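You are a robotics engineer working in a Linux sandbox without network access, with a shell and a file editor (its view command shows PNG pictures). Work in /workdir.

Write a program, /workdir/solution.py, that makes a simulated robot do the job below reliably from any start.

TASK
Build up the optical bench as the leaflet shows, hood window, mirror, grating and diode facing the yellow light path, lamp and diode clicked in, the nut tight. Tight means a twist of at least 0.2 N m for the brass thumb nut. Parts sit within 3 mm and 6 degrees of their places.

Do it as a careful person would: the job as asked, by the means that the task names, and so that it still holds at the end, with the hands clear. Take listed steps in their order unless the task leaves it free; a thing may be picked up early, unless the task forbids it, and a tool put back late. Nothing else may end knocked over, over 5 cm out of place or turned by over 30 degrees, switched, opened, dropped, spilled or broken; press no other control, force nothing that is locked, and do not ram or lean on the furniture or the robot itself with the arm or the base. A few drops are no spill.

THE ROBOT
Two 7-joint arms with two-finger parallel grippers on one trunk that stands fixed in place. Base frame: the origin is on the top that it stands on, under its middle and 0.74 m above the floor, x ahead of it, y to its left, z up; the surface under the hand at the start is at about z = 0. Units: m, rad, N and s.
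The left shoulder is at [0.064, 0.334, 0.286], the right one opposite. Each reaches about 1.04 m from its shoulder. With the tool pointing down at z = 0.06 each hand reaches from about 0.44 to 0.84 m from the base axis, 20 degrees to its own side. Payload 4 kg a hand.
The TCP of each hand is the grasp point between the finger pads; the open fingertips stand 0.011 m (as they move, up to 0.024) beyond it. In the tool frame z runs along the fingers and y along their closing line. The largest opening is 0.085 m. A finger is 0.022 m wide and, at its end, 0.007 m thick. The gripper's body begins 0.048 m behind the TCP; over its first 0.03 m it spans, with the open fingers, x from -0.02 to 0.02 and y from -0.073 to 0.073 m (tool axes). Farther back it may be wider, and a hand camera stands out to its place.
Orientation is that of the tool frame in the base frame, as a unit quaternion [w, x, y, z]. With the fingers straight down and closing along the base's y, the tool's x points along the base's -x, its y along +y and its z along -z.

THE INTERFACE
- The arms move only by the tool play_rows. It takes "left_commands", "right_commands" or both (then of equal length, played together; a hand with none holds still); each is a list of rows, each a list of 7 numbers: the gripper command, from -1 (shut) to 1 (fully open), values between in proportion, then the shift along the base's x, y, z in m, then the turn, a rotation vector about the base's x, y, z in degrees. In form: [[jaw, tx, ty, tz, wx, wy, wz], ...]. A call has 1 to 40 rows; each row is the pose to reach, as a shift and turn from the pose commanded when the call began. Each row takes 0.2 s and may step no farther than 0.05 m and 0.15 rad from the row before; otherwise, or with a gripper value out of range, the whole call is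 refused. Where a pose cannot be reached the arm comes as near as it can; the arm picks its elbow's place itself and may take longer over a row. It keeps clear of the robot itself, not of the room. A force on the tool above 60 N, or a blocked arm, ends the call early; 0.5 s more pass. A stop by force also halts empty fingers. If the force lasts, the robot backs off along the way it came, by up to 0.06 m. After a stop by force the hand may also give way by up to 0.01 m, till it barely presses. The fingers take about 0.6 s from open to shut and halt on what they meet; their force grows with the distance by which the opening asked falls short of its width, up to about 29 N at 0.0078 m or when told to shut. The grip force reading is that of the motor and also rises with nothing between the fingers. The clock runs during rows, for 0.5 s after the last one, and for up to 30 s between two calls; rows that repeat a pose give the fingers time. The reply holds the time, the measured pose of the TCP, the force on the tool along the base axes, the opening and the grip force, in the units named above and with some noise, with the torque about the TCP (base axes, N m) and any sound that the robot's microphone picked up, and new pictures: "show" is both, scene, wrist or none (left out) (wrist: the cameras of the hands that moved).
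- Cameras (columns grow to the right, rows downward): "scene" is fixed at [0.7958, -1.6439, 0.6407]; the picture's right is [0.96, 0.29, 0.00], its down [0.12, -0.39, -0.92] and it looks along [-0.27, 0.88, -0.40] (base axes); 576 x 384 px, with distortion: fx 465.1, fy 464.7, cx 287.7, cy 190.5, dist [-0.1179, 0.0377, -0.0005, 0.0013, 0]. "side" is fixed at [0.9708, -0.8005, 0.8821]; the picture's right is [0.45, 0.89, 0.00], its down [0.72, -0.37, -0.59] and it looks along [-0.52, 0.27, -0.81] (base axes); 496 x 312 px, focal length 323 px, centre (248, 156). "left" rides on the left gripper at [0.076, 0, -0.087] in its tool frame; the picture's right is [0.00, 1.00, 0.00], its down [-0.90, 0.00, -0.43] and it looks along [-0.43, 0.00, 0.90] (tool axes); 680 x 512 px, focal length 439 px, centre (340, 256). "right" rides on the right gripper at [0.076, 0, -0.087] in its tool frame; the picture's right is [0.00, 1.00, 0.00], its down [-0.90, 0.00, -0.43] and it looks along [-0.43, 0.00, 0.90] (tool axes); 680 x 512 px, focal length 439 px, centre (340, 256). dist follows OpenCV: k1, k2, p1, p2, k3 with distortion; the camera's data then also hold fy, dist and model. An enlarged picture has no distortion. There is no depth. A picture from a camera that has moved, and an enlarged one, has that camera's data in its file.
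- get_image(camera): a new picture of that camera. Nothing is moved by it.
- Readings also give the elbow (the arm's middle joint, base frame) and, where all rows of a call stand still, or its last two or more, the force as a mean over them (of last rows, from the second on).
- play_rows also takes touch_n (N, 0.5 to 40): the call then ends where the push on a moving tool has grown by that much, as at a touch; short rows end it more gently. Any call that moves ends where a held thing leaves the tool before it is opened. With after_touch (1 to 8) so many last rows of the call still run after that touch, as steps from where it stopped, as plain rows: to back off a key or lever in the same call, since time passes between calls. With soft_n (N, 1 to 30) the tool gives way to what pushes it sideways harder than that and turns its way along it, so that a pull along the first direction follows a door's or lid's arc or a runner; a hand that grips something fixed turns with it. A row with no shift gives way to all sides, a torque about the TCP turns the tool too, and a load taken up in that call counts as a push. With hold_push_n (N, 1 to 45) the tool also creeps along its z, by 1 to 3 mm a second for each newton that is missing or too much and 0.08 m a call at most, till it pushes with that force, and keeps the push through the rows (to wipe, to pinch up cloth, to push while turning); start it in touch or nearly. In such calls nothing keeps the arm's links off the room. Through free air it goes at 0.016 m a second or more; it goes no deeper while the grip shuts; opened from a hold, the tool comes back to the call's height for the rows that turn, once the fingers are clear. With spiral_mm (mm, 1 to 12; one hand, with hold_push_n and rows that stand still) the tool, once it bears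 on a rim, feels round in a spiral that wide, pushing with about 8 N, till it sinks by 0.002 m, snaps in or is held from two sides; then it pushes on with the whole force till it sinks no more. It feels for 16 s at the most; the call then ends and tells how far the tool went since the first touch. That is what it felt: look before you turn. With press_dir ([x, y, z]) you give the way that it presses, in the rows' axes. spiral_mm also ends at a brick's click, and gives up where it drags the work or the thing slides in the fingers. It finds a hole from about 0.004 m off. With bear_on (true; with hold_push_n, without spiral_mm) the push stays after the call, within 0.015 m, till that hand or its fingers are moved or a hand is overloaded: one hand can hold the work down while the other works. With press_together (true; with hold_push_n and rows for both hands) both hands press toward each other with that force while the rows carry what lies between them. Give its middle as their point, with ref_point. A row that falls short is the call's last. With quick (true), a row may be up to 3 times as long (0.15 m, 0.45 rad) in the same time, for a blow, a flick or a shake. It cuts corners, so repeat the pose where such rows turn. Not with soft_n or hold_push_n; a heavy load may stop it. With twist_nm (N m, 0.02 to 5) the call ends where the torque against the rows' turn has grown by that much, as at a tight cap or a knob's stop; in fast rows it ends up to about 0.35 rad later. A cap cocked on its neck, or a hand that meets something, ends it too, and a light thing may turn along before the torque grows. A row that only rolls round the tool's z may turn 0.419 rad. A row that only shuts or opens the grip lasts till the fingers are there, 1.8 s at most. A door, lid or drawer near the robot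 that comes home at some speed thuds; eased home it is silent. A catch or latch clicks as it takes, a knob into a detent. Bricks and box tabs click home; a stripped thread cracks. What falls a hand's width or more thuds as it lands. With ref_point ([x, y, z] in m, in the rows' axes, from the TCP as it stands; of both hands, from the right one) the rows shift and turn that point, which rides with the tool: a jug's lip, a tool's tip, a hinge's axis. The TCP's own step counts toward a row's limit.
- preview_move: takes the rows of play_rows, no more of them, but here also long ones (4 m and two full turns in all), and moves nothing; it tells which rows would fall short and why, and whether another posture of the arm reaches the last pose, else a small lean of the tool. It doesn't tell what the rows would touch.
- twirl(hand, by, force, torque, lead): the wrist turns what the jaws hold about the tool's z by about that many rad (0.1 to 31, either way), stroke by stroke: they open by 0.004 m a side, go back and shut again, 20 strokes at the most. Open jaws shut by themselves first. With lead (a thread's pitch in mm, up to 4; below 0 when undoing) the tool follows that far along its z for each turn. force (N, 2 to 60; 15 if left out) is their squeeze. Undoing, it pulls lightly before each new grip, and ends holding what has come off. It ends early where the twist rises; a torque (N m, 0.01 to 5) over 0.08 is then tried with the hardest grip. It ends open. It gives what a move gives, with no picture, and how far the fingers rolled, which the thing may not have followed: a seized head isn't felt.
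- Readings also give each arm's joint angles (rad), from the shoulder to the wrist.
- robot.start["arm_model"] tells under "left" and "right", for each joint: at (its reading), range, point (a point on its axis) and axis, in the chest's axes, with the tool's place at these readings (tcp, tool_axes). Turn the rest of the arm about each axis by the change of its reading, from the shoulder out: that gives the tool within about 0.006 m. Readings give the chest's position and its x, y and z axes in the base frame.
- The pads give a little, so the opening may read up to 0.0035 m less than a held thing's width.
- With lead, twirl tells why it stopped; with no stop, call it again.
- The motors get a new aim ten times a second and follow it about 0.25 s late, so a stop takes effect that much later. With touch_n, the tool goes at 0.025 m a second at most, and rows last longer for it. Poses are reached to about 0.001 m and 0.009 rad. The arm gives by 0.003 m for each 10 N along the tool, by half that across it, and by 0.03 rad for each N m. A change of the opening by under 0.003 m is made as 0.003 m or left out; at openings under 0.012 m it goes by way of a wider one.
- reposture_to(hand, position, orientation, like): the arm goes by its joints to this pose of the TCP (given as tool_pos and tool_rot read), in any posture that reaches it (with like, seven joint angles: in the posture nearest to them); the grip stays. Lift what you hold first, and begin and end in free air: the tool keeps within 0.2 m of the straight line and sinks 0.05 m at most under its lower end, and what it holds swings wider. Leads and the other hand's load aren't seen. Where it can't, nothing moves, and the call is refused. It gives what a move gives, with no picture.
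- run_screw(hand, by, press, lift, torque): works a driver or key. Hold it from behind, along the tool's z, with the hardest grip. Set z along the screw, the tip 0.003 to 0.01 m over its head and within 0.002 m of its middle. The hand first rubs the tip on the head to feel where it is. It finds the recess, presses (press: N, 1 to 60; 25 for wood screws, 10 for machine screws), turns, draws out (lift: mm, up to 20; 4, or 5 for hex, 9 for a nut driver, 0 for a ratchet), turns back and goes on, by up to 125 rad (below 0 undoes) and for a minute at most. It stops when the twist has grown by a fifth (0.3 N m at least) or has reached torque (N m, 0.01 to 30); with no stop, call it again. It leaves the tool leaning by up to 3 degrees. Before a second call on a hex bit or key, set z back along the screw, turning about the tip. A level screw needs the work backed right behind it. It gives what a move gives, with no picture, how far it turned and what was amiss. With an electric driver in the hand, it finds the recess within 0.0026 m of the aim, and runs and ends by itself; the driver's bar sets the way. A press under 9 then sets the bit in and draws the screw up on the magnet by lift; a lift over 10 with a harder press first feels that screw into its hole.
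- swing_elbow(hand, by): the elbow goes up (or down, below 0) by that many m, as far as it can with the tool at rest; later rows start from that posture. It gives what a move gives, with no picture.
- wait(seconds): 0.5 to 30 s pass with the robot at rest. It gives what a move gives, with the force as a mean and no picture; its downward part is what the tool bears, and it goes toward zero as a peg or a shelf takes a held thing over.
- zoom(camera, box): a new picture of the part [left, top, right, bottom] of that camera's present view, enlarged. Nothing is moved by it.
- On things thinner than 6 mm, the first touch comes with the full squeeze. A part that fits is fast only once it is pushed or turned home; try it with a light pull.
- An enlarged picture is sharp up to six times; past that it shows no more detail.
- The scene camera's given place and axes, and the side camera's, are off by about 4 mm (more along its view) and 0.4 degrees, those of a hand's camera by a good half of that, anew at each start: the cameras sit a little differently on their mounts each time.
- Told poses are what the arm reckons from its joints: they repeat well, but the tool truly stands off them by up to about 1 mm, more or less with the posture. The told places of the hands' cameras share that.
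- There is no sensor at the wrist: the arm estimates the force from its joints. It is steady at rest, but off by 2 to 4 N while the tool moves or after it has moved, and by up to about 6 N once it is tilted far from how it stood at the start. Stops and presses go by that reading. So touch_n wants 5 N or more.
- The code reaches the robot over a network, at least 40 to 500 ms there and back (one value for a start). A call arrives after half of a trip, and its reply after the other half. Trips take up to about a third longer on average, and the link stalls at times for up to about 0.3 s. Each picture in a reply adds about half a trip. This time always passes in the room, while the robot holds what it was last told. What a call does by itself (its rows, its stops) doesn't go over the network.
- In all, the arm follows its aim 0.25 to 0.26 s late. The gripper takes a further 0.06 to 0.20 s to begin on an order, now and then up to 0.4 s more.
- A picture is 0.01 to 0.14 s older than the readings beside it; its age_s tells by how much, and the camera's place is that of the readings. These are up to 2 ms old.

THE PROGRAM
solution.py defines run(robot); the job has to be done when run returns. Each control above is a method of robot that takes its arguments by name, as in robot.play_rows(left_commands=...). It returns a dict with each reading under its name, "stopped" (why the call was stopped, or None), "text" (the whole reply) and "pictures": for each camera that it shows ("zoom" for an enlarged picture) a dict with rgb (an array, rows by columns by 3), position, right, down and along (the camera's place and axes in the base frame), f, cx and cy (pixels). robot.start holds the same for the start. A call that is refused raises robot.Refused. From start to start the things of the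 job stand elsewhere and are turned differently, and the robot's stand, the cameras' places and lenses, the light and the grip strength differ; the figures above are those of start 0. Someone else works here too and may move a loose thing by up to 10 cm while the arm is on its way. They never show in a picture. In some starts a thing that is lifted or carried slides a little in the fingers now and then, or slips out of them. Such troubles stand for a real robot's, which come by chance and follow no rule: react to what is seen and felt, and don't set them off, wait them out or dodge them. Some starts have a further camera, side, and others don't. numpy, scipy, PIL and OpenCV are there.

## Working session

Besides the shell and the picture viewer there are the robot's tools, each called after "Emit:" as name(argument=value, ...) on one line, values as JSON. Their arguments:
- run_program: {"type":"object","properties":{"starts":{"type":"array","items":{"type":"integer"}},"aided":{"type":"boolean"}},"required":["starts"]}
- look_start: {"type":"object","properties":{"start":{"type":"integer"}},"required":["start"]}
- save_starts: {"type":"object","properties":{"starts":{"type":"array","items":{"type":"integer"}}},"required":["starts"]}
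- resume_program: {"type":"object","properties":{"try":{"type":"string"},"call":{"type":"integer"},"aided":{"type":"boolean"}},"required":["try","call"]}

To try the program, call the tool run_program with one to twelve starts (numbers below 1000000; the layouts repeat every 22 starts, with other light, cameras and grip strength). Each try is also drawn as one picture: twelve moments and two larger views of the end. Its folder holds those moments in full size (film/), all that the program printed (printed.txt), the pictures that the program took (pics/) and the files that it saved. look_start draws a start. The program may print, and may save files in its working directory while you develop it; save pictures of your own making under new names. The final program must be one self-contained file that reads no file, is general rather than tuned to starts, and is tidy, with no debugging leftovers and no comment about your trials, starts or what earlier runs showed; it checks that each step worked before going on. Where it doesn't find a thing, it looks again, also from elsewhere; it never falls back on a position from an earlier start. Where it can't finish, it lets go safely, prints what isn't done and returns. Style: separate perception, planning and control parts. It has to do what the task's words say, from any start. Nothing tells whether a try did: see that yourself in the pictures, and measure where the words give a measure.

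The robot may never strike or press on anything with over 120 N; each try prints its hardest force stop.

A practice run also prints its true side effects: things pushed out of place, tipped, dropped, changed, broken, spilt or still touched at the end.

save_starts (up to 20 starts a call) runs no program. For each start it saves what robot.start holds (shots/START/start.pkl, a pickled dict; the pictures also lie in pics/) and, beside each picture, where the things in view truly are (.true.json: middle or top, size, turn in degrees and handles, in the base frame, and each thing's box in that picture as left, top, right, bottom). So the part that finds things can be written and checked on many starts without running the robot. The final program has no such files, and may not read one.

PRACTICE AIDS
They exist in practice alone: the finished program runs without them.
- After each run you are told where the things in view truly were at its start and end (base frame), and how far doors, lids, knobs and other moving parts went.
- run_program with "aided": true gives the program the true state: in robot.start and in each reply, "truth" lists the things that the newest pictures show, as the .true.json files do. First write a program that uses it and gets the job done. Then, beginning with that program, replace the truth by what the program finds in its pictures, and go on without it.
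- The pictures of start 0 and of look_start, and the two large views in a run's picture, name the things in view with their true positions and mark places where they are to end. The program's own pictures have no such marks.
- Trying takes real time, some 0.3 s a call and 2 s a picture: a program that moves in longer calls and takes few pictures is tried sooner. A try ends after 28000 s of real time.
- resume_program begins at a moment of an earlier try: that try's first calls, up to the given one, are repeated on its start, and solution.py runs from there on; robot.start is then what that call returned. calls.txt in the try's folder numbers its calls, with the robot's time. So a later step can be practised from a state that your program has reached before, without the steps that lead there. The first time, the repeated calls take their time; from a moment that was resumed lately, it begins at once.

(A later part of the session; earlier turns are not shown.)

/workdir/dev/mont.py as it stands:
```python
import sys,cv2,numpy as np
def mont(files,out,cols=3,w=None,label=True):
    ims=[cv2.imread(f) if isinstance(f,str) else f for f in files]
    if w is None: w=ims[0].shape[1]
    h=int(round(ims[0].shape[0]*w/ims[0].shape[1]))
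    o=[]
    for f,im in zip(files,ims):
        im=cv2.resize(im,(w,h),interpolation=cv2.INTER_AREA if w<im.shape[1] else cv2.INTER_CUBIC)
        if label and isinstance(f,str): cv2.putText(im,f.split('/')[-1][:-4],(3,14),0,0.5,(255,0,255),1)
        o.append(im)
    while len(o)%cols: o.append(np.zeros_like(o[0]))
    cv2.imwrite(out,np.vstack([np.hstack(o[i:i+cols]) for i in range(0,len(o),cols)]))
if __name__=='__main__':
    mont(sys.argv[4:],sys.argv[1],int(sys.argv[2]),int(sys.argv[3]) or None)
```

View /tmp/a.png

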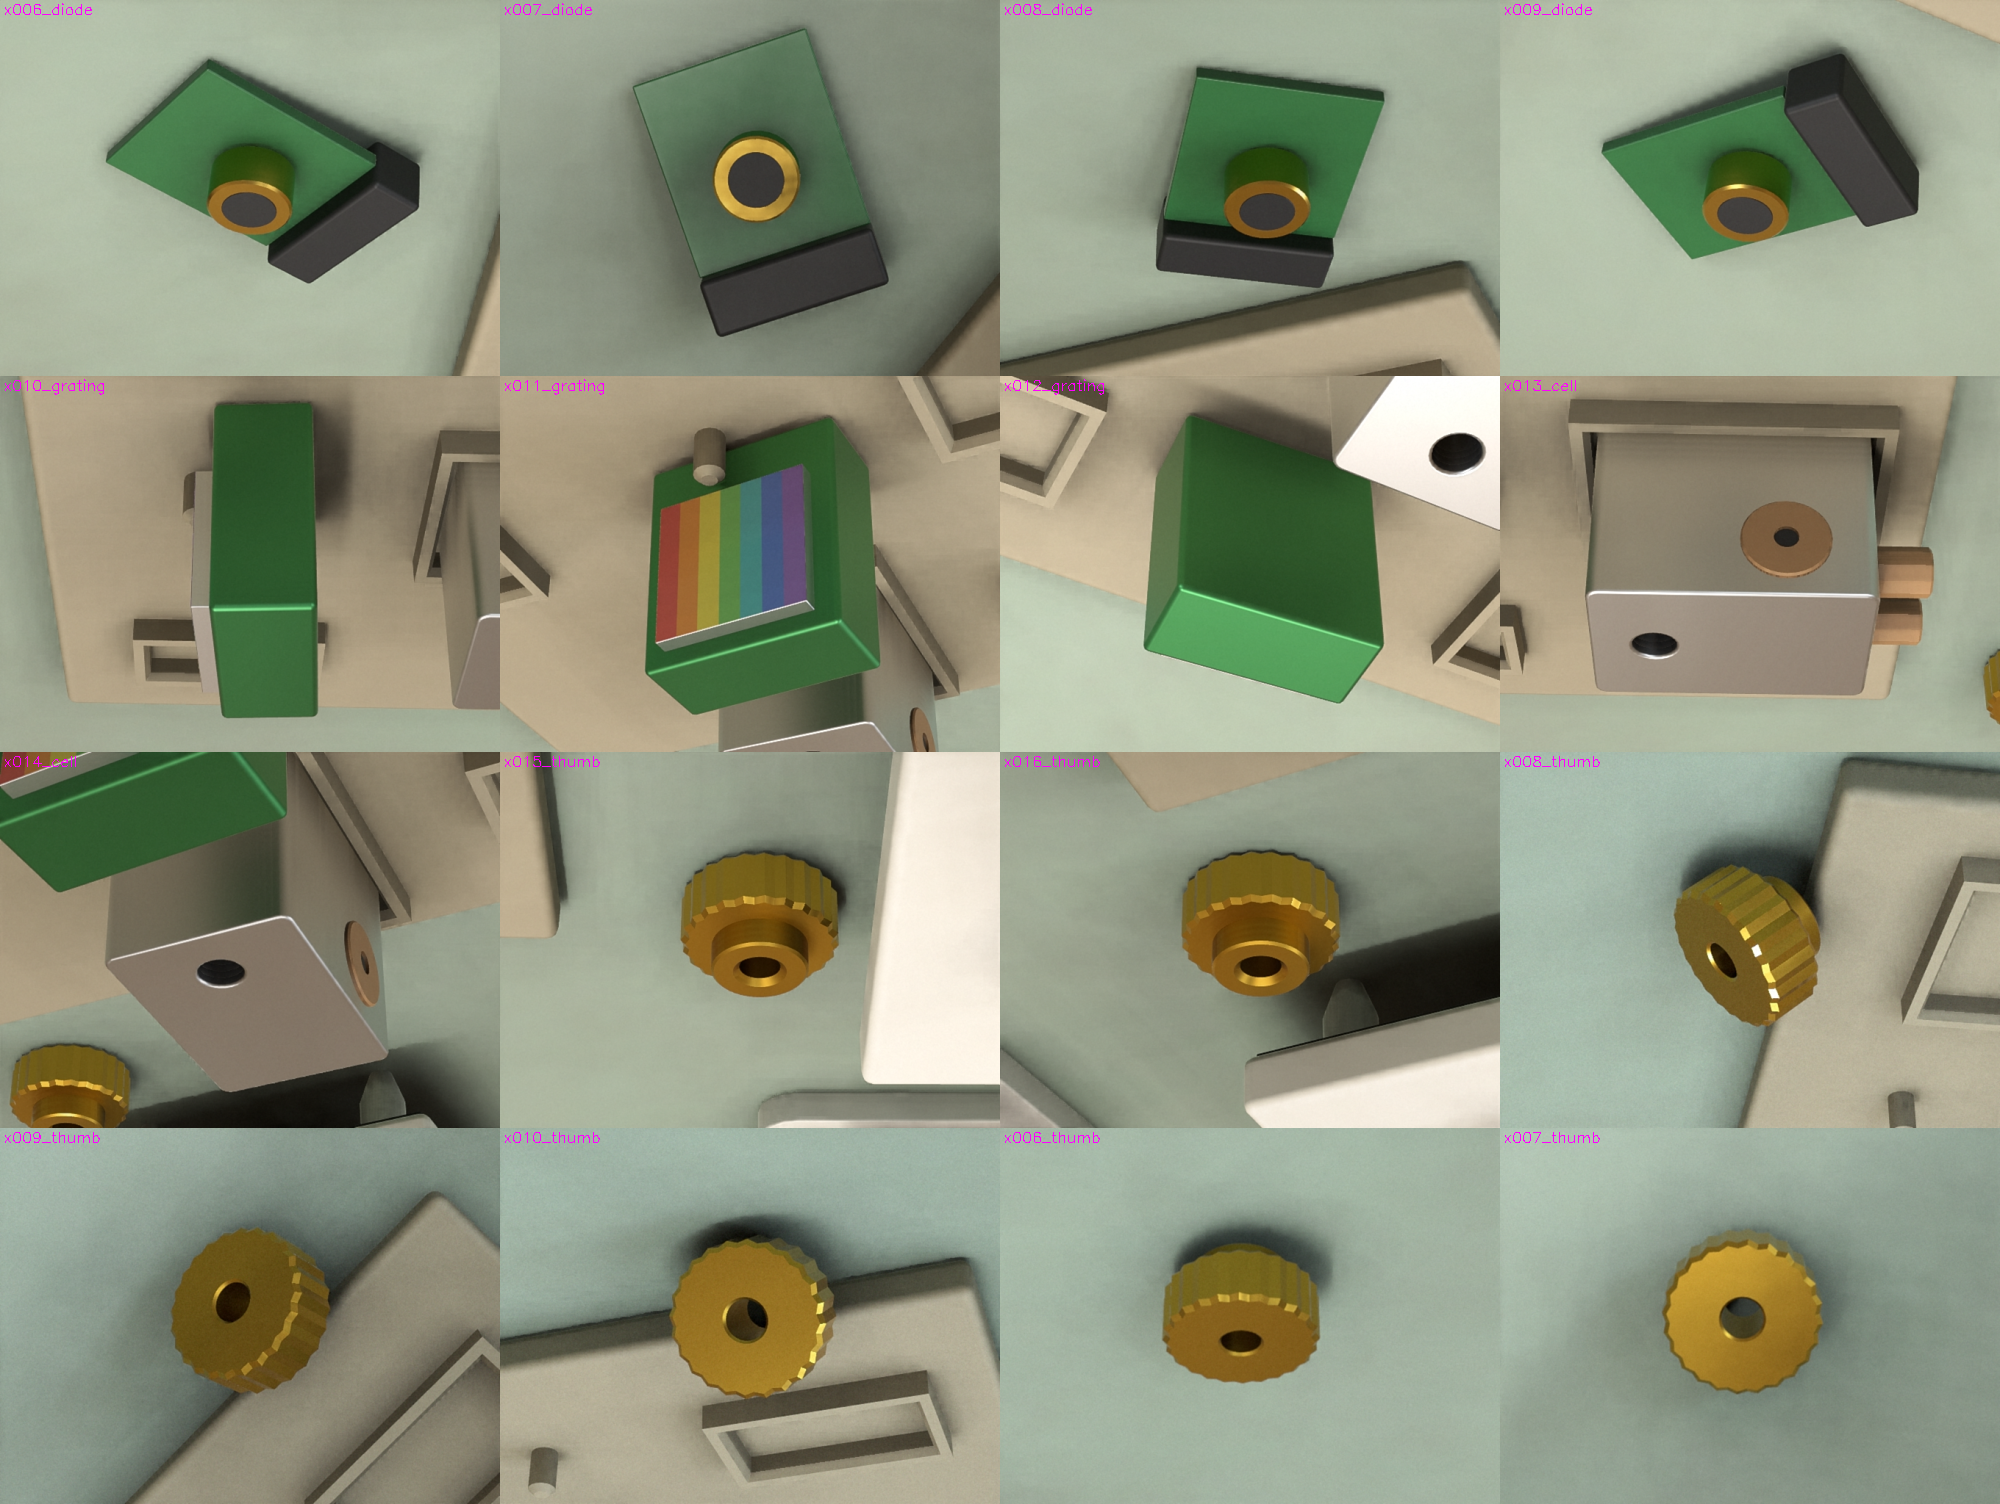

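```bash
cd /workdir; cat > dev/ortho.py <<'E'
import json,cv2,numpy as np
from scipy.spatial.transform import Rotation as Rot
def Rz(a): return Rot.from_euler('z',a,degrees=True).as_matrix()
def load(f):
    j=json.load(open(f[:-4]+'.json')); j['im']=cv2.imread(f); return j
def ortho(j,o,R,xr,yr,z,s,grid=0.01):
    xs=np.arange(xr[0],xr[1],s); ys=np.arange(yr[1],yr[0],-s)
    X,Y=np.meshgrid(xs,ys); P=np.stack([X,Y,X*0+z],-1)@R.T+o-np.array(j['position'])
    d=P@np.array(j['along']); u=j['f']*(P@np.array(j['right']))/d+j['cx']-.5; v=j['f']*(P@np.array(j['down']))/d+j['cy']-.5
    im=cv2.remap(j['im'],u.astype('f'),v.astype('f'),cv2.INTER_CUBIC)
    if grid:
        ov=im.copy()
        for x in np.arange(np.ceil(xr[0]/grid)*grid,xr[1],grid):
            c=int(round((x-xr[0])/s)); cv2.line(ov,(c,0),(c,9999),(255,255,0),1); cv2.putText(im,str(int(round(x*1000))),(c+1,10),0,.33,(0,0,255))
        for y in np.arange(np.ceil(yr[0]/grid)*grid,yr[1],grid):
            c=int(round((yr[1]-y)/s)); cv2.line(ov,(0,c),(9999,c),(255,255,0),1); cv2.putText(im,str(int(round(y*1000))),(0,c-1),0,.33,(0,0,255))
        im=cv2.addWeighted(im,.8,ov,.2,0)
    return im
E
python3 - <<'E'
import sys; sys.path.insert(0,'/workdir/dev')
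from ortho import *
o=np.array([0.455,-0.546,0]);R=Rz(-40)
j=load('/workdir/runs/005_start3/x002_optical.png')
a=ortho(j,o,R,(-.125,.125),(-.075,.075),0.02,0.00025)
b=ortho(j,o,R,(-.125,.125),(-.075,.075),0.012,0.00025)
j=load('/workdir/runs/006_start3/x003_optical.png')
c=ortho(j,o,R,(-.125,.125),(-.075,.075),0.02,0.00025)
d=ortho(j,o,R,(-.125,.125),(-.075,.075),0.012,0.00025)
cv2.imwrite('/tmp/a.png',np.vstack([np.hstack([a,b]),np.hstack([c,d])]))
E
```

```text
(no output)
```

View /tmp/a.png

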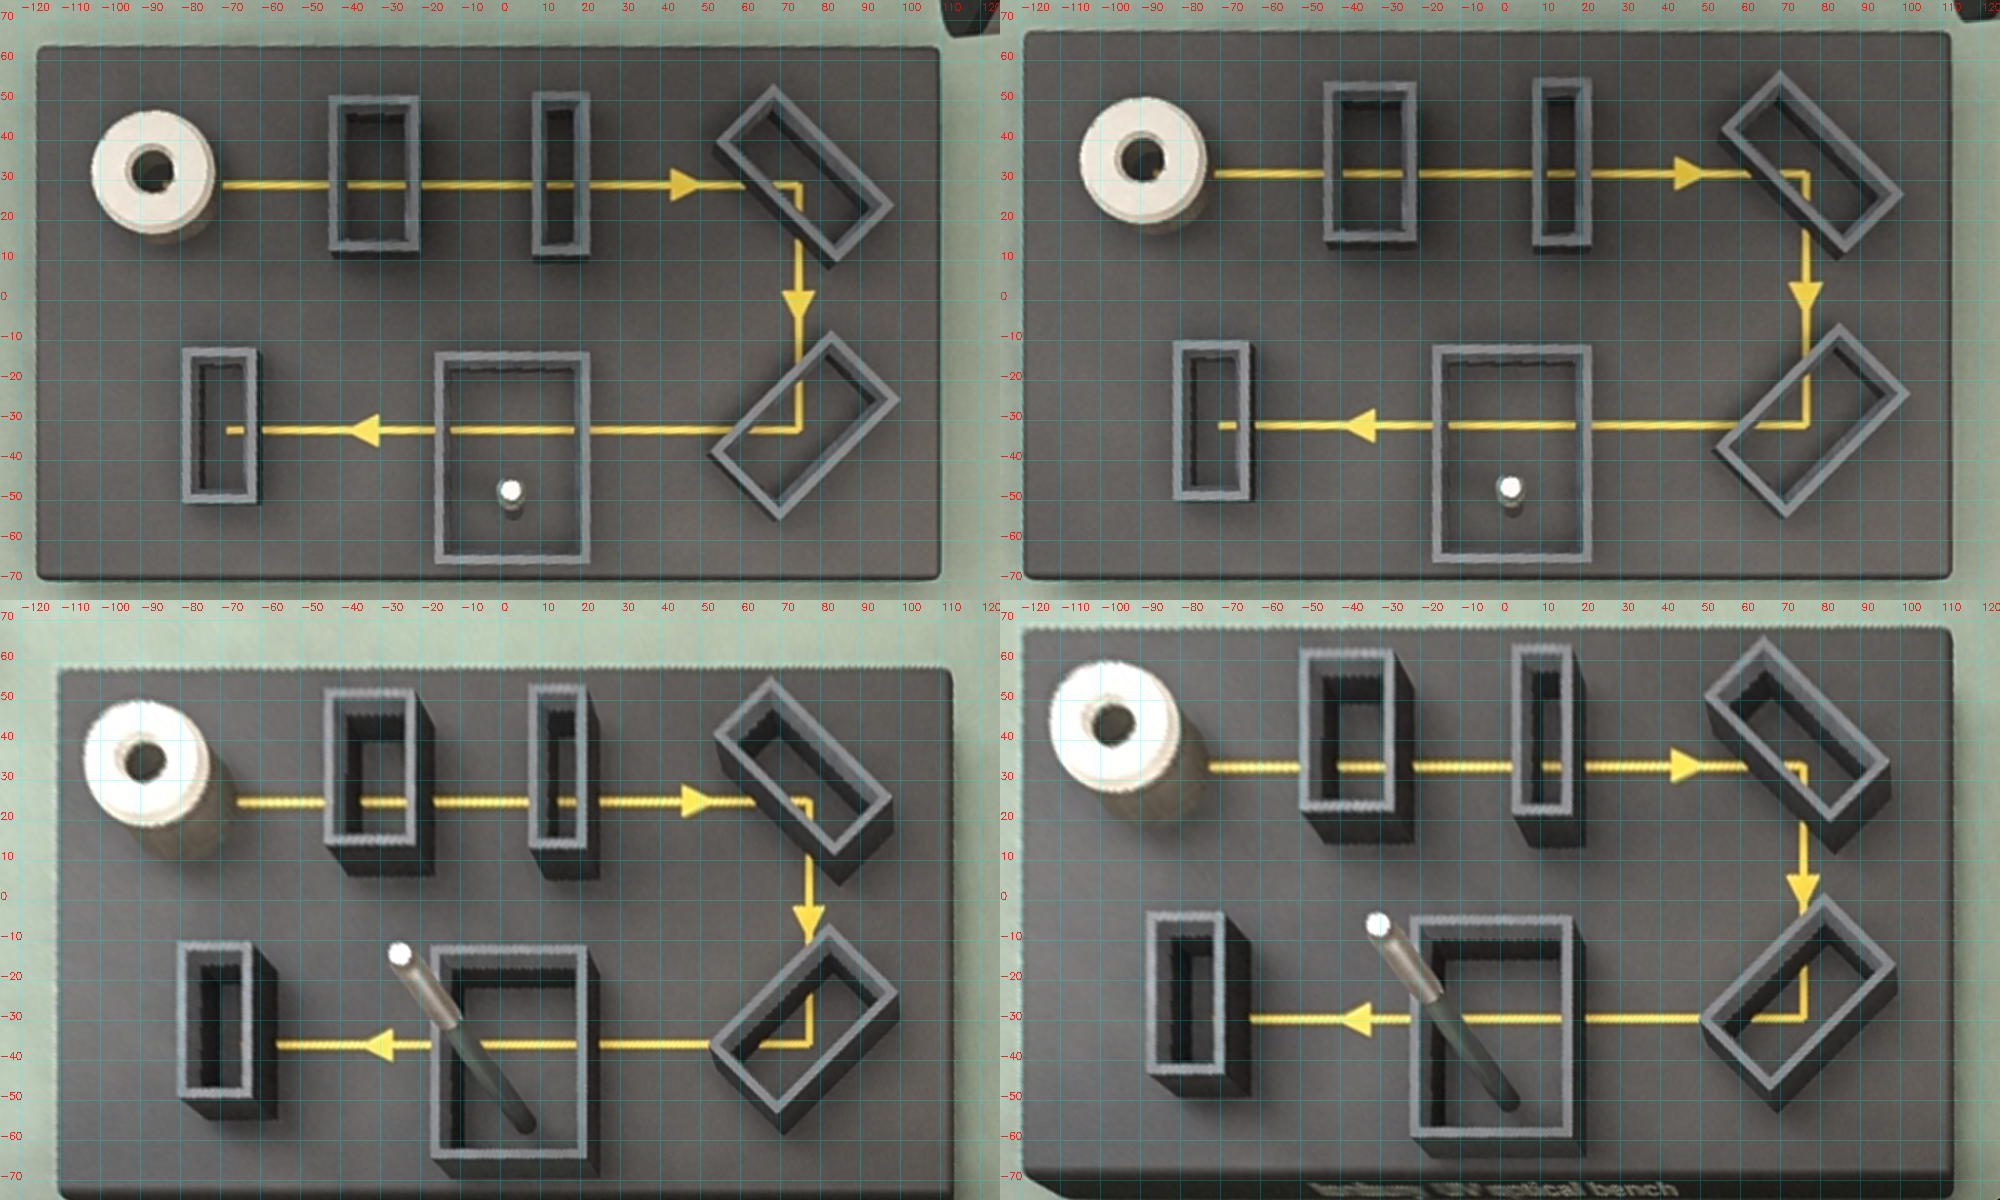

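```bash
cd /workdir; python3 - <<'E'
import sys,glob; sys.path.insert(0,'/workdir/dev')
from ortho import *
np.set_printoptions(precision=4,suppress=True,linewidth=150)
for run in ('005_start3','006_start3','006_start6','006_start4','005_start1'):
    M=[]
    for f in sorted(glob.glob(f'runs/{run}/x*.json')):
        j=json.load(open(f)); R=np.array(j['R']); A=np.array([j['right'],j['down'],j['along']])
        M.append([*(R.T@(np.array(j['position'])-j['p'])),*(R.T@j['along']),*(R.T@j['right'])])
    print(run,np.mean(M,0),np.std(M,0))
E
python3 dev/mont.py /tmp/a.png 4 500 runs/006_start6/x01[5-9]*.png runs/006_start4/x019*.png runs/006_start4/x02[01]*.png runs/006_start4/x01[678]*.png runs/005_start1/x011*.png
```

```text
005_start3 [ 0.0762  0.001  -0.0871 -0.4312 -0.0006  0.9023 -0.0012  1.      0.    ] [0.0006 0.0004 0.0003 0.0009 0.0011 0.0005 0.0009 0.     0.001 ]
006_start3 [ 0.0761  0.     -0.0873 -0.4296 -0.0008  0.903  -0.0013  1.      0.0003] [0.0006 0.0009 0.0003 0.0012 0.001  0.0006 0.0008 0.     0.0011]
006_start6 [ 0.076   0.0004 -0.0872 -0.4288 -0.0002  0.9034 -0.0013  1.     -0.0003] [0.0007 0.0009 0.0004 0.0013 0.0014 0.0006 0.0009 0.     0.0016]
006_start4 [ 0.0752  0.0002 -0.0869 -0.4295 -0.0009  0.9031 -0.0005  1.      0.0008] [0.0007 0.0009 0.0004 0.0013 0.0013 0.0006 0.0011 0.     0.0016]
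005_start1 [ 0.0747  0.0005 -0.0867 -0.4302  0.0004  0.9028  0.0011  1.      0.0001] [0.0005 0.0005 0.0003 0.0009 0.0013 0.0004 0.001  0.     0.0012]
```

View /tmp/a.png

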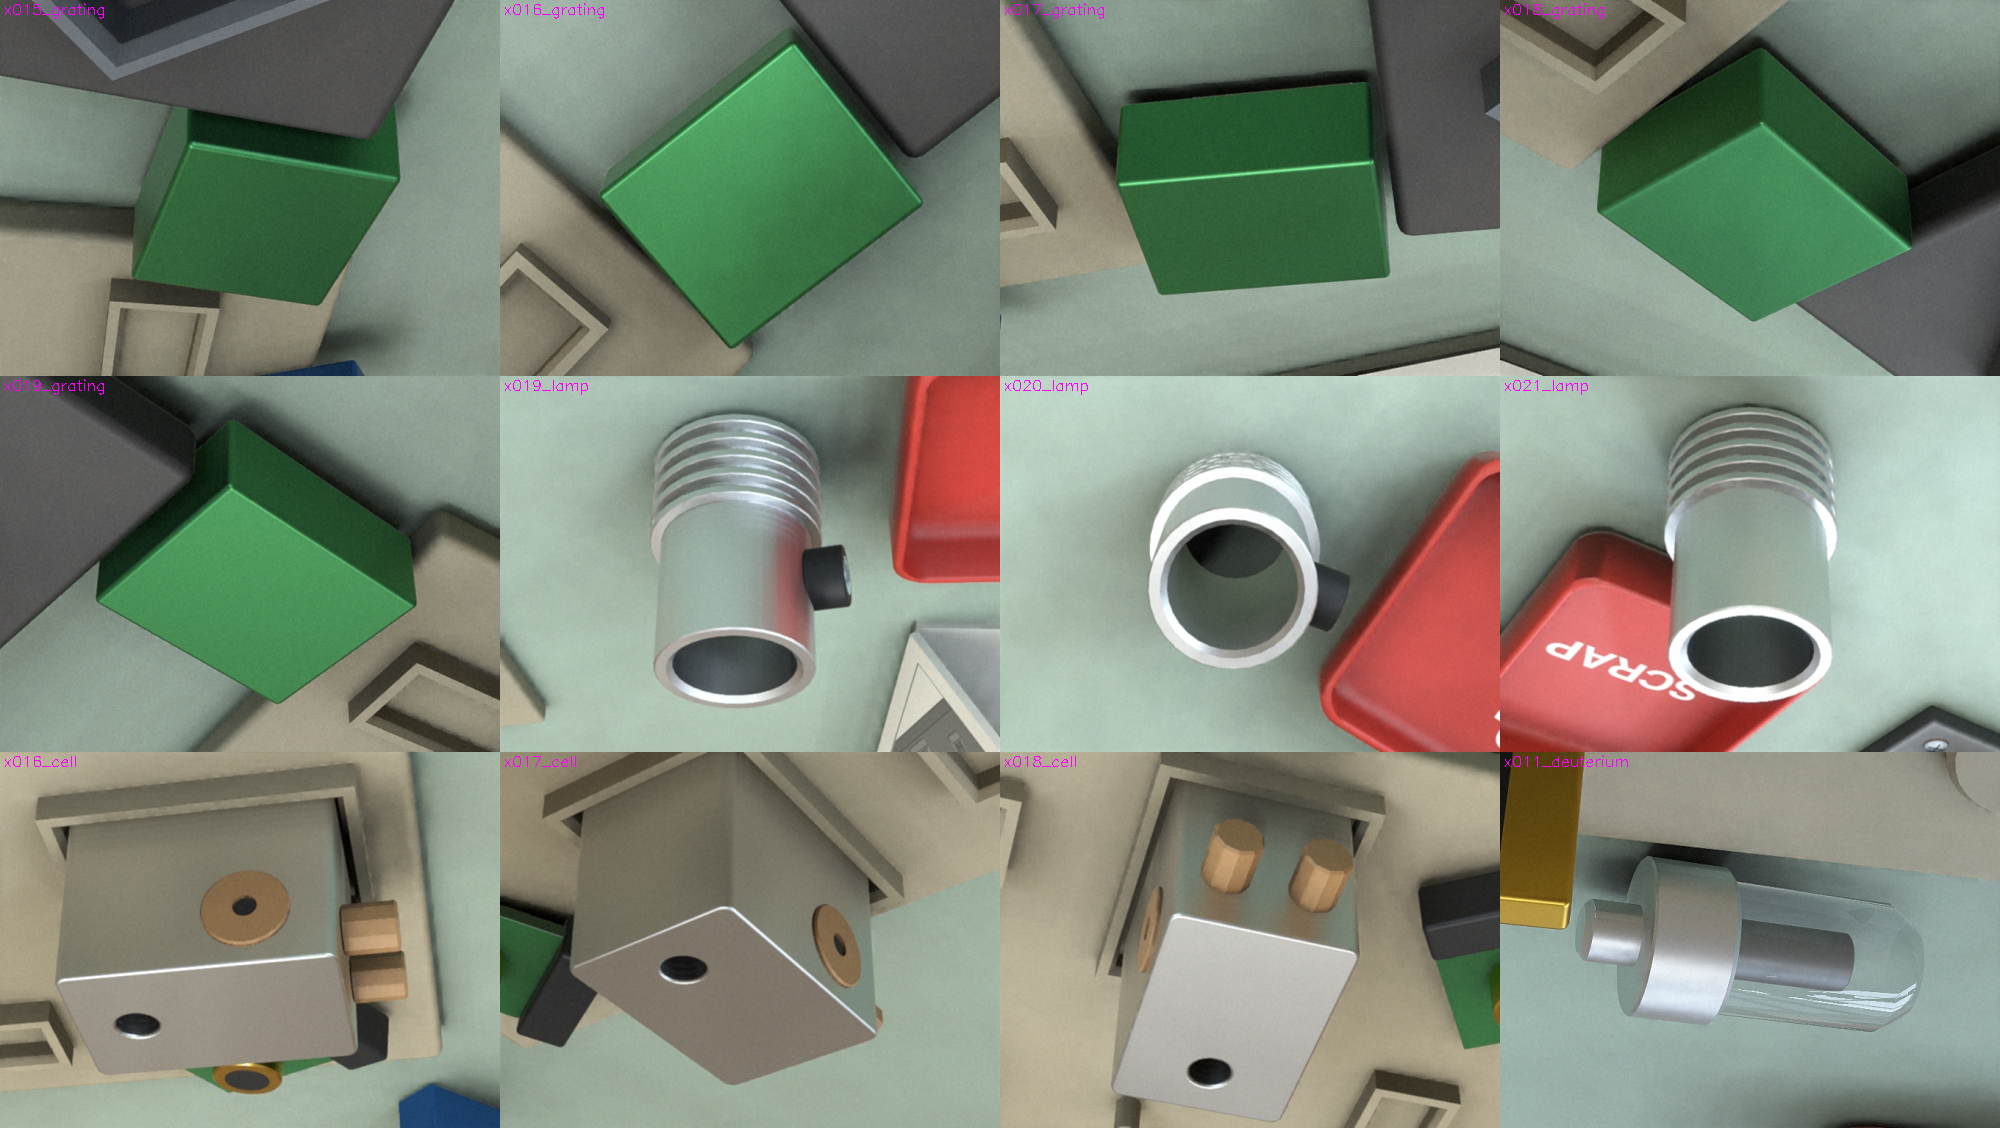

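```bash
cd /workdir; python3 - <<'E'
import sys,glob; sys.path.insert(0,'/workdir/dev')
from ortho import *
np.set_printoptions(precision=2,suppress=True,linewidth=150)
CAMP=np.array([0.076,0,-0.087]); CAMR=np.array([[0,1,0],[-0.9027,0,-0.4303],[-0.4303,0,0.9027]]).T
for run in ('006_start6','005_start3'):
    for f in sorted(glob.glob(f'runs/{run}/x*.json'))[:19]:
        j=json.load(open(f)); R=np.array(j['R']); A=np.array([j['right'],j['down'],j['along']]).T
        e=np.array(j['position'])-j['p']-R@CAMP; w=Rot.from_matrix(A@(R@CAMR).T).as_rotvec()
        print(e*1000,w*1000,'|',R.T@e*1000,R.T@w*1000,np.array(j['q']))
E
```

```text
[-0.06  1.1   0.14] [ 2.11  2.05 -1.51] | [ 0.27  1.07 -0.09] [-1.95  2.39  1.17] [-0.39  0.52  0.07  1.46  0.02  1.34 -2.87]
[-0.89  0.9   0.21] [ 1.81  3.66 -1.15] | [ 0.36  1.15 -0.44] [-2.    2.82  2.46] [-1.12  0.34  0.01  2.14 -0.78  0.78 -1.06]
[-0.79  1.61  0.49] [ 0.08  1.6  -1.03] | [-1.51  1.07  0.16] [-1.02  0.21  1.6 ] [-0.88  0.79  0.01  1.19 -0.32  1.47 -0.78]
[-0.99  0.75  0.61] [ 2.66  0.65 -2.25] | [ 0.15 -1.19 -0.7 ] [2.17 2.3  1.6 ] [-0.01  0.56  0.    1.57  0.35  1.16  1.07]
[-0.7   0.76  0.22] [ 2.85  2.53 -0.72] | [ 0.79  0.05 -0.7 ] [0.14 3.8  0.73] [-0.3   0.65  0.07  1.74  0.53  0.34  2.25]
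[-0.84  1.1   0.28] [ 1.08  2.93 -1.23] | [ 0.22  1.32 -0.45] [-1.16  2.39  2.05] [-0.81  0.81  0.01  1.37 -0.65  0.85 -1.56]
[-1.01  0.74  0.49] [ 2.21  0.52 -0.95] | [ 0.17 -1.21 -0.57] [1.48 1.91 0.47] [-0.26  1.13 -0.03  0.56  0.36  1.5   1.43]
[-0.4   0.72  0.22] [ 2.14  2.12 -0.84] | [ 0.58  0.23 -0.58] [0.41 3.02 0.74] [-0.36  0.52  0.21  2.1   0.74  0.04  2.14]
[-0.63  1.04 -0.  ] [ 0.51  2.11 -1.01] | [0.78 0.92 0.16] [-0.32  2.16  0.98] [-0.57  0.97  0.05  0.85  0.03  1.5  -2.72]
[-0.5   1.12  0.34] [ 0.85  1.5  -0.66] | [-0.09  1.23 -0.33] [-0.82  1.12  1.22] [-1.03  0.73 -0.01  1.61 -0.71  0.83 -1.27]
[-0.95  0.64  0.58] [ 1.63  1.32 -0.22] | [ 0.07 -1.11 -0.64] [ 1.77  1.08 -0.39] [-0.34  0.82 -0.02  1.27  0.4   1.09  1.35]
[-0.71  0.69  0.15] [ 3.14  1.49 -0.38] | [ 0.83  0.56 -0.  ] [-2.86  2.   -0.16] [-0.64  0.47 -0.79  1.78  0.3   1.22  2.72]
[-1.02  1.45 -0.04] [ 0.99  1.58 -2.36] | [-1.13  1.25  0.56] [-0.6  -0.72  2.85] [-0.68  0.47  0.01  1.85 -0.42  1.08 -0.81]
[-0.91  1.2   0.28] [ 0.72  1.56 -1.93] | [-1.51 -0.07  0.24] [-0.04 -1.55  2.06] [-0.36  0.65 -0.    1.44 -0.17  1.36 -0.45]
[-0.76  0.94  0.03] [ 0.85  1.15 -1.43] | [ 1.04  0.13 -0.62] [0.89 1.41 1.14] [-0.06  0.55  0.15  2.04  1.02  0.25  1.57]
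[-0.46  0.76  0.17] [ 0.31  1.94 -1.56] | [ 0.61  0.67 -0.06] [-0.26  1.96  1.55] [-0.22  0.98  0.45  0.88 -0.31  1.52 -2.76]
[-0.28  1.24  0.3 ] [ 0.79  3.65 -2.15] | [-0.29  1.27 -0.18] [-0.7   3.14  2.87] [-0.79  0.65 -0.03  1.8  -0.81  0.62 -1.36]
[-0.41  0.94  0.17] [1.61 3.46 0.87] | [-0.84  0.57  0.19] [-3.72 -0.97  0.73] [-0.71  1.08 -0.02  0.76 -0.35  1.53 -0.99]
[-0.74  0.6   0.62] [ 2.5   1.7  -1.08] | [ 0.09 -0.9  -0.69] [2.67 1.77 0.2 ] [-0.12  0.9  -0.    1.11  0.35  1.23  1.21]
[-0.96  0.04  0.12] [ 0.84 -1.47 -1.15] | [ 0.8  -0.22 -0.5 ] [-0.61 -1.2   1.54] [-0.36  0.04  0.45  2.45 -0.71  0.36 -1.97]
[-1.25  0.64  0.28] [ 1.25 -1.46 -0.75] | [ 0.24  1.39 -0.24] [ 0.34 -1.86  0.83] [-0.18  0.44  0.35  1.62  0.04  1.13 -1.7 ]
[-1.03  0.4  -0.3 ] [ 0.43 -1.03 -0.91] | [0.37 1.08 0.13] [ 0.98 -0.94  0.49] [-1.    0.65  0.16  1.56 -0.56  1.28 -0.77]
[-1.69  0.43  0.12] [ 1.97  0.03 -2.05] | [-1.26  1.14  0.43] [ 1.85 -1.63  1.42] [-0.66  1.08  0.02  0.57 -0.14  1.9  -0.3 ]
[-1.29  0.52 -0.  ] [ 0.9  -0.79 -1.83] | [ 0.86  1.01 -0.39] [ 0.32 -1.09  1.87] [-1.15 -0.23 -0.38  2.53 -0.71  0.79 -1.44]
[-1.38  0.38 -0.12] [ 2.27 -0.61 -1.2 ] | [0.46 1.35 0.2 ] [-1.03 -2.2   1.03] [-1.71 -0.27 -1.79  2.15 -0.13  1.05 -2.19]
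[-1.    0.26  0.44] [-0.   -0.37  0.4 ] | [ 0.19  0.97 -0.53] [ 0.16 -0.21 -0.48] [-2.09  0.51 -1.88  2.53  0.29  0.66 -2.19]
[-1.38  0.42  0.13] [ 0.69 -0.22 -1.19] | [-1.09  0.89  0.35] [ 1.02 -0.44  0.85] [-1.16  0.96 -1.47  1.93  0.57  1.29 -1.49]
[-1.06  0.77  0.23] [ 0.07 -0.68 -1.72] | [ 0.34  1.23 -0.4 ] [ 1.   -0.61  1.43] [-2.3   0.39 -2.19  2.53  0.08  0.52 -2.5 ]
[-1.42  0.27 -0.18] [ 2.9  -2.35 -0.64] | [0.55 1.32 0.28] [ 0.15 -3.72  0.69] [-2.15 -0.47 -2.    2.15 -0.34  0.9  -1.83]
[-1.37  0.59  0.17] [ 1.87  0.52 -2.45] | [ 0.18  1.46 -0.3 ] [-0.19 -1.22  2.87] [-3.06 -0.77 -1.62  2.5  -1.04  1.41  0.03]
[-1.74  0.36  0.58] [-0.2  -2.08 -2.04] | [-1.42  1.22  0.02] [2.3  1.36 1.19] [-2.83 -0.88 -1.95  1.85 -0.81  1.52  0.26]
[-1.02  0.57  0.07] [ 0.66  0.66 -1.09] | [ 0.65  0.91 -0.36] [-0.33  0.36  1.35] [-2.21 -0.6  -0.83  2.53 -0.86  1.34 -0.92]
[-1.11  0.68  0.02] [ 1.49 -0.04 -3.63] | [ 0.08  1.3  -0.  ] [-1.49 -1.24  3.41] [-2.17 -0.96 -1.33  2.19 -0.78  1.29 -0.98]
[-0.91  0.56 -0.2 ] [ 2.11 -0.55 -0.78] | [0.13 1.07 0.17] [-0.42 -2.06  0.99] [-3.06 -0.77 -1.54  2.37 -0.95  1.43 -0.05]
[-1.7   0.27  0.24] [-0.55 -0.76 -2.29] | [-1.19  1.23  0.27] [1.23 0.91 1.95] [-2.99 -0.87 -1.93  1.81 -0.74  1.54  0.38]
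[-1.1   0.19 -0.24] [ 1.7   0.61 -1.29] | [ 1.09  0.24 -0.22] [-1.05  0.52  1.88] [-1.63 -0.59 -0.85  2.53 -0.97  0.97 -1.72]
[-1.07  0.66  0.04] [ 0.88 -1.63 -1.37] | [ 0.08  1.25 -0.02] [ 0.57 -1.66  1.49] [-2.21 -0.72 -1.77  2.01 -0.6   1.1  -1.47]
[-1.27  0.93 -0.33] [ 2.93 -1.78 -3.18] | [0.13 1.58 0.29] [ 1.34 -3.41  2.91] [-3.06 -1.03 -1.5   2.35 -1.12  1.75  0.02]
```

```bash
cd /workdir; python3 - <<'E'
import sys,glob,pickle; sys.path.insert(0,'/workdir/dev')
from ortho import *
np.set_printoptions(precision=2,suppress=True,linewidth=150)
CAMP=np.array([0.076,0,-0.087]); CAMR=np.array([[0,1,0],[-0.9027,0,-0.4303],[-0.4303,0,0.9027]]).T
for s in range(0,22,2):
    d=pickle.load(open(f'shots/{s}/start.pkl','rb')); o=[]
    for h in ('left','right'):
        j=d['pictures'][h]; q=d[h+'_tool_rot']; R=Rot.from_quat([*q[1:],q[0]]).as_matrix(); A=np.array([j['right'],j['down'],j['along']]).T
        o+=[(j['position']-np.array(d[h+'_tool_pos'])-R@CAMP)*1000,Rot.from_matrix(A@(R@CAMR).T).as_rotvec()*1000,j['f'],j['rgb'].shape[1]]
    print(s,*o,[ (c,d['pictures'][c]['f'],'dist' in d['pictures'][c]) for c in ('scene','side')])
for run in ('005_start3','006_start3','006_start6','006_start4','005_start1'):
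    A_=[];e=[];w=[]
    for f in sorted(glob.glob(f'runs/{run}/x*.json')):
        j=json.load(open(f)); R=np.array(j['R']); A=np.array([j['right'],j['down'],j['along']]).T
        e.append(np.array(j['position'])-j['p']-R@CAMP); w.append(Rot.from_matrix(A@(R@CAMR).T).as_rotvec()); A_.append(np.hstack([np.eye(3),R]))
    A_=np.vstack(A_)
    for y in (e,w):
        y=np.concatenate(y)*1000; x=np.linalg.lstsq(A_,y,rcond=None)[0]; print(run,x,np.std(y-A_@x).round(2))
E
```

```text
0 [ 0.1 -0.2 -0.3] [ 1.48 -0.   -2.82] 439.4 680 [-0.4  0.7 -0.1] [ 0.8   0.   -2.23] 439.4 680 [('scene', 465.1, True), ('side', 322.8, False)]
2 [-0.1 -0.1 -0.1] [ 1.48 -2.19 -1.2 ] 439.4 680 [1.57 0.35 0.25] [ 1.49 -0.46  0.24] 439.4 680 [('scene', 465.1, True), ('side', 428.6, False)]
4 [0.1 0.  0. ] [-0.46  2.1  -0.73] 439.4 680 [1.8 0.5 0.2] [-0.88  2.01 -0.72] 439.4 680 [('scene', 465.1, True), ('side', 356.7, False)]
6 [ 0.23 -0.15 -0.25] [ 1.7   1.45 -1.62] 439.4 680 [-0.5  0.8 -0.1] [1.04 1.88 0.08] 439.4 680 [('scene', 465.1, True), ('side', 428.6, False)]
8 [ 0.6 -0.1  0. ] [-0.5  -0.98 -0.37] 439.4 680 [-0.7 -0.5  0.1] [-1.77 -1.53 -1.29] 439.4 680 [('scene', 465.1, True), ('side', 377.5, False)]
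10 [ 0.2  0.  -0.3] [ 0.66  2.06 -0.12] 439.4 680 [1.37 0.43 0.05] [2.1  2.89 0.23] 439.4 680 [('scene', 465.1, True), ('side', 428.6, False)]
12 [ 0.  -0.7 -0.1] [-0.02  0.09  0.52] 439.4 680 [0.37 1.05 0.05] [-0.6   0.52 -0.51] 439.4 680 [('scene', 389.3, True), ('side', 428.6, False)]
14 [ 0.53  0.15 -0.25] [-1.6  -0.21  0.47] 439.4 680 [-0.3 -0.7 -0.1] [-1.19 -0.    1.1 ] 439.4 680 [('scene', 465.1, True), ('side', 428.6, False)]
16 [ 0.05 -0.17 -0.3 ] [2.35 1.14 1.7 ] 439.4 680 [ 1.   0.6 -0.1] [1.42 0.13 0.69] 439.4 680 [('scene', 417.0, True), ('side', 428.6, False)]
18 [ 0.6  0.3 -0.2] [ 0.09  0.   -0.12] 439.4 680 [-0.  -0.7  0.1] [-0.05  0.31 -0.23] 439.4 680 [('scene', 465.1, True), ('side', 428.6, False)]
20 [ 0.33 -0.4  -0.25] [ 0.87 -0.25  0.11] 439.4 680 [ 0.6   1.15 -0.1 ] [ 0.48 -0.09  0.37] 439.4 680 [('scene', 465.1, True), ('side', 428.6, False)]
005_start3 [-1.3   0.24  0.05 -0.36  0.06  0.02] 0.22
005_start3 [ 1.12 -0.54 -1.18  0.17  0.01  0.05] 0.89
006_start3 [-1.18  0.34  0.27 -0.36  0.05  0.15] 0.18
006_start3 [ 0.56 -0.32 -0.88  0.28  0.86  0.34] 1.03
006_start6 [-0.82  0.99  0.07 -0.35 -0.   -0.12] 0.19
006_start6 [ 1.37  1.65 -0.89 -0.16  0.76  0.31] 0.74
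006_start4 [ 1.25  0.41  0.15 -0.29 -0.    0.08] 0.19
006_start4 [-1.23  1.7  -0.71  0.09  0.28 -0.09] 0.8
005_start1 [-0.22  1.21  0.44 -0.25  0.09  0.43] 0.26
005_start1 [ 0.28 -1.12  1.68 -0.22  0.55  0.71] 0.98
```

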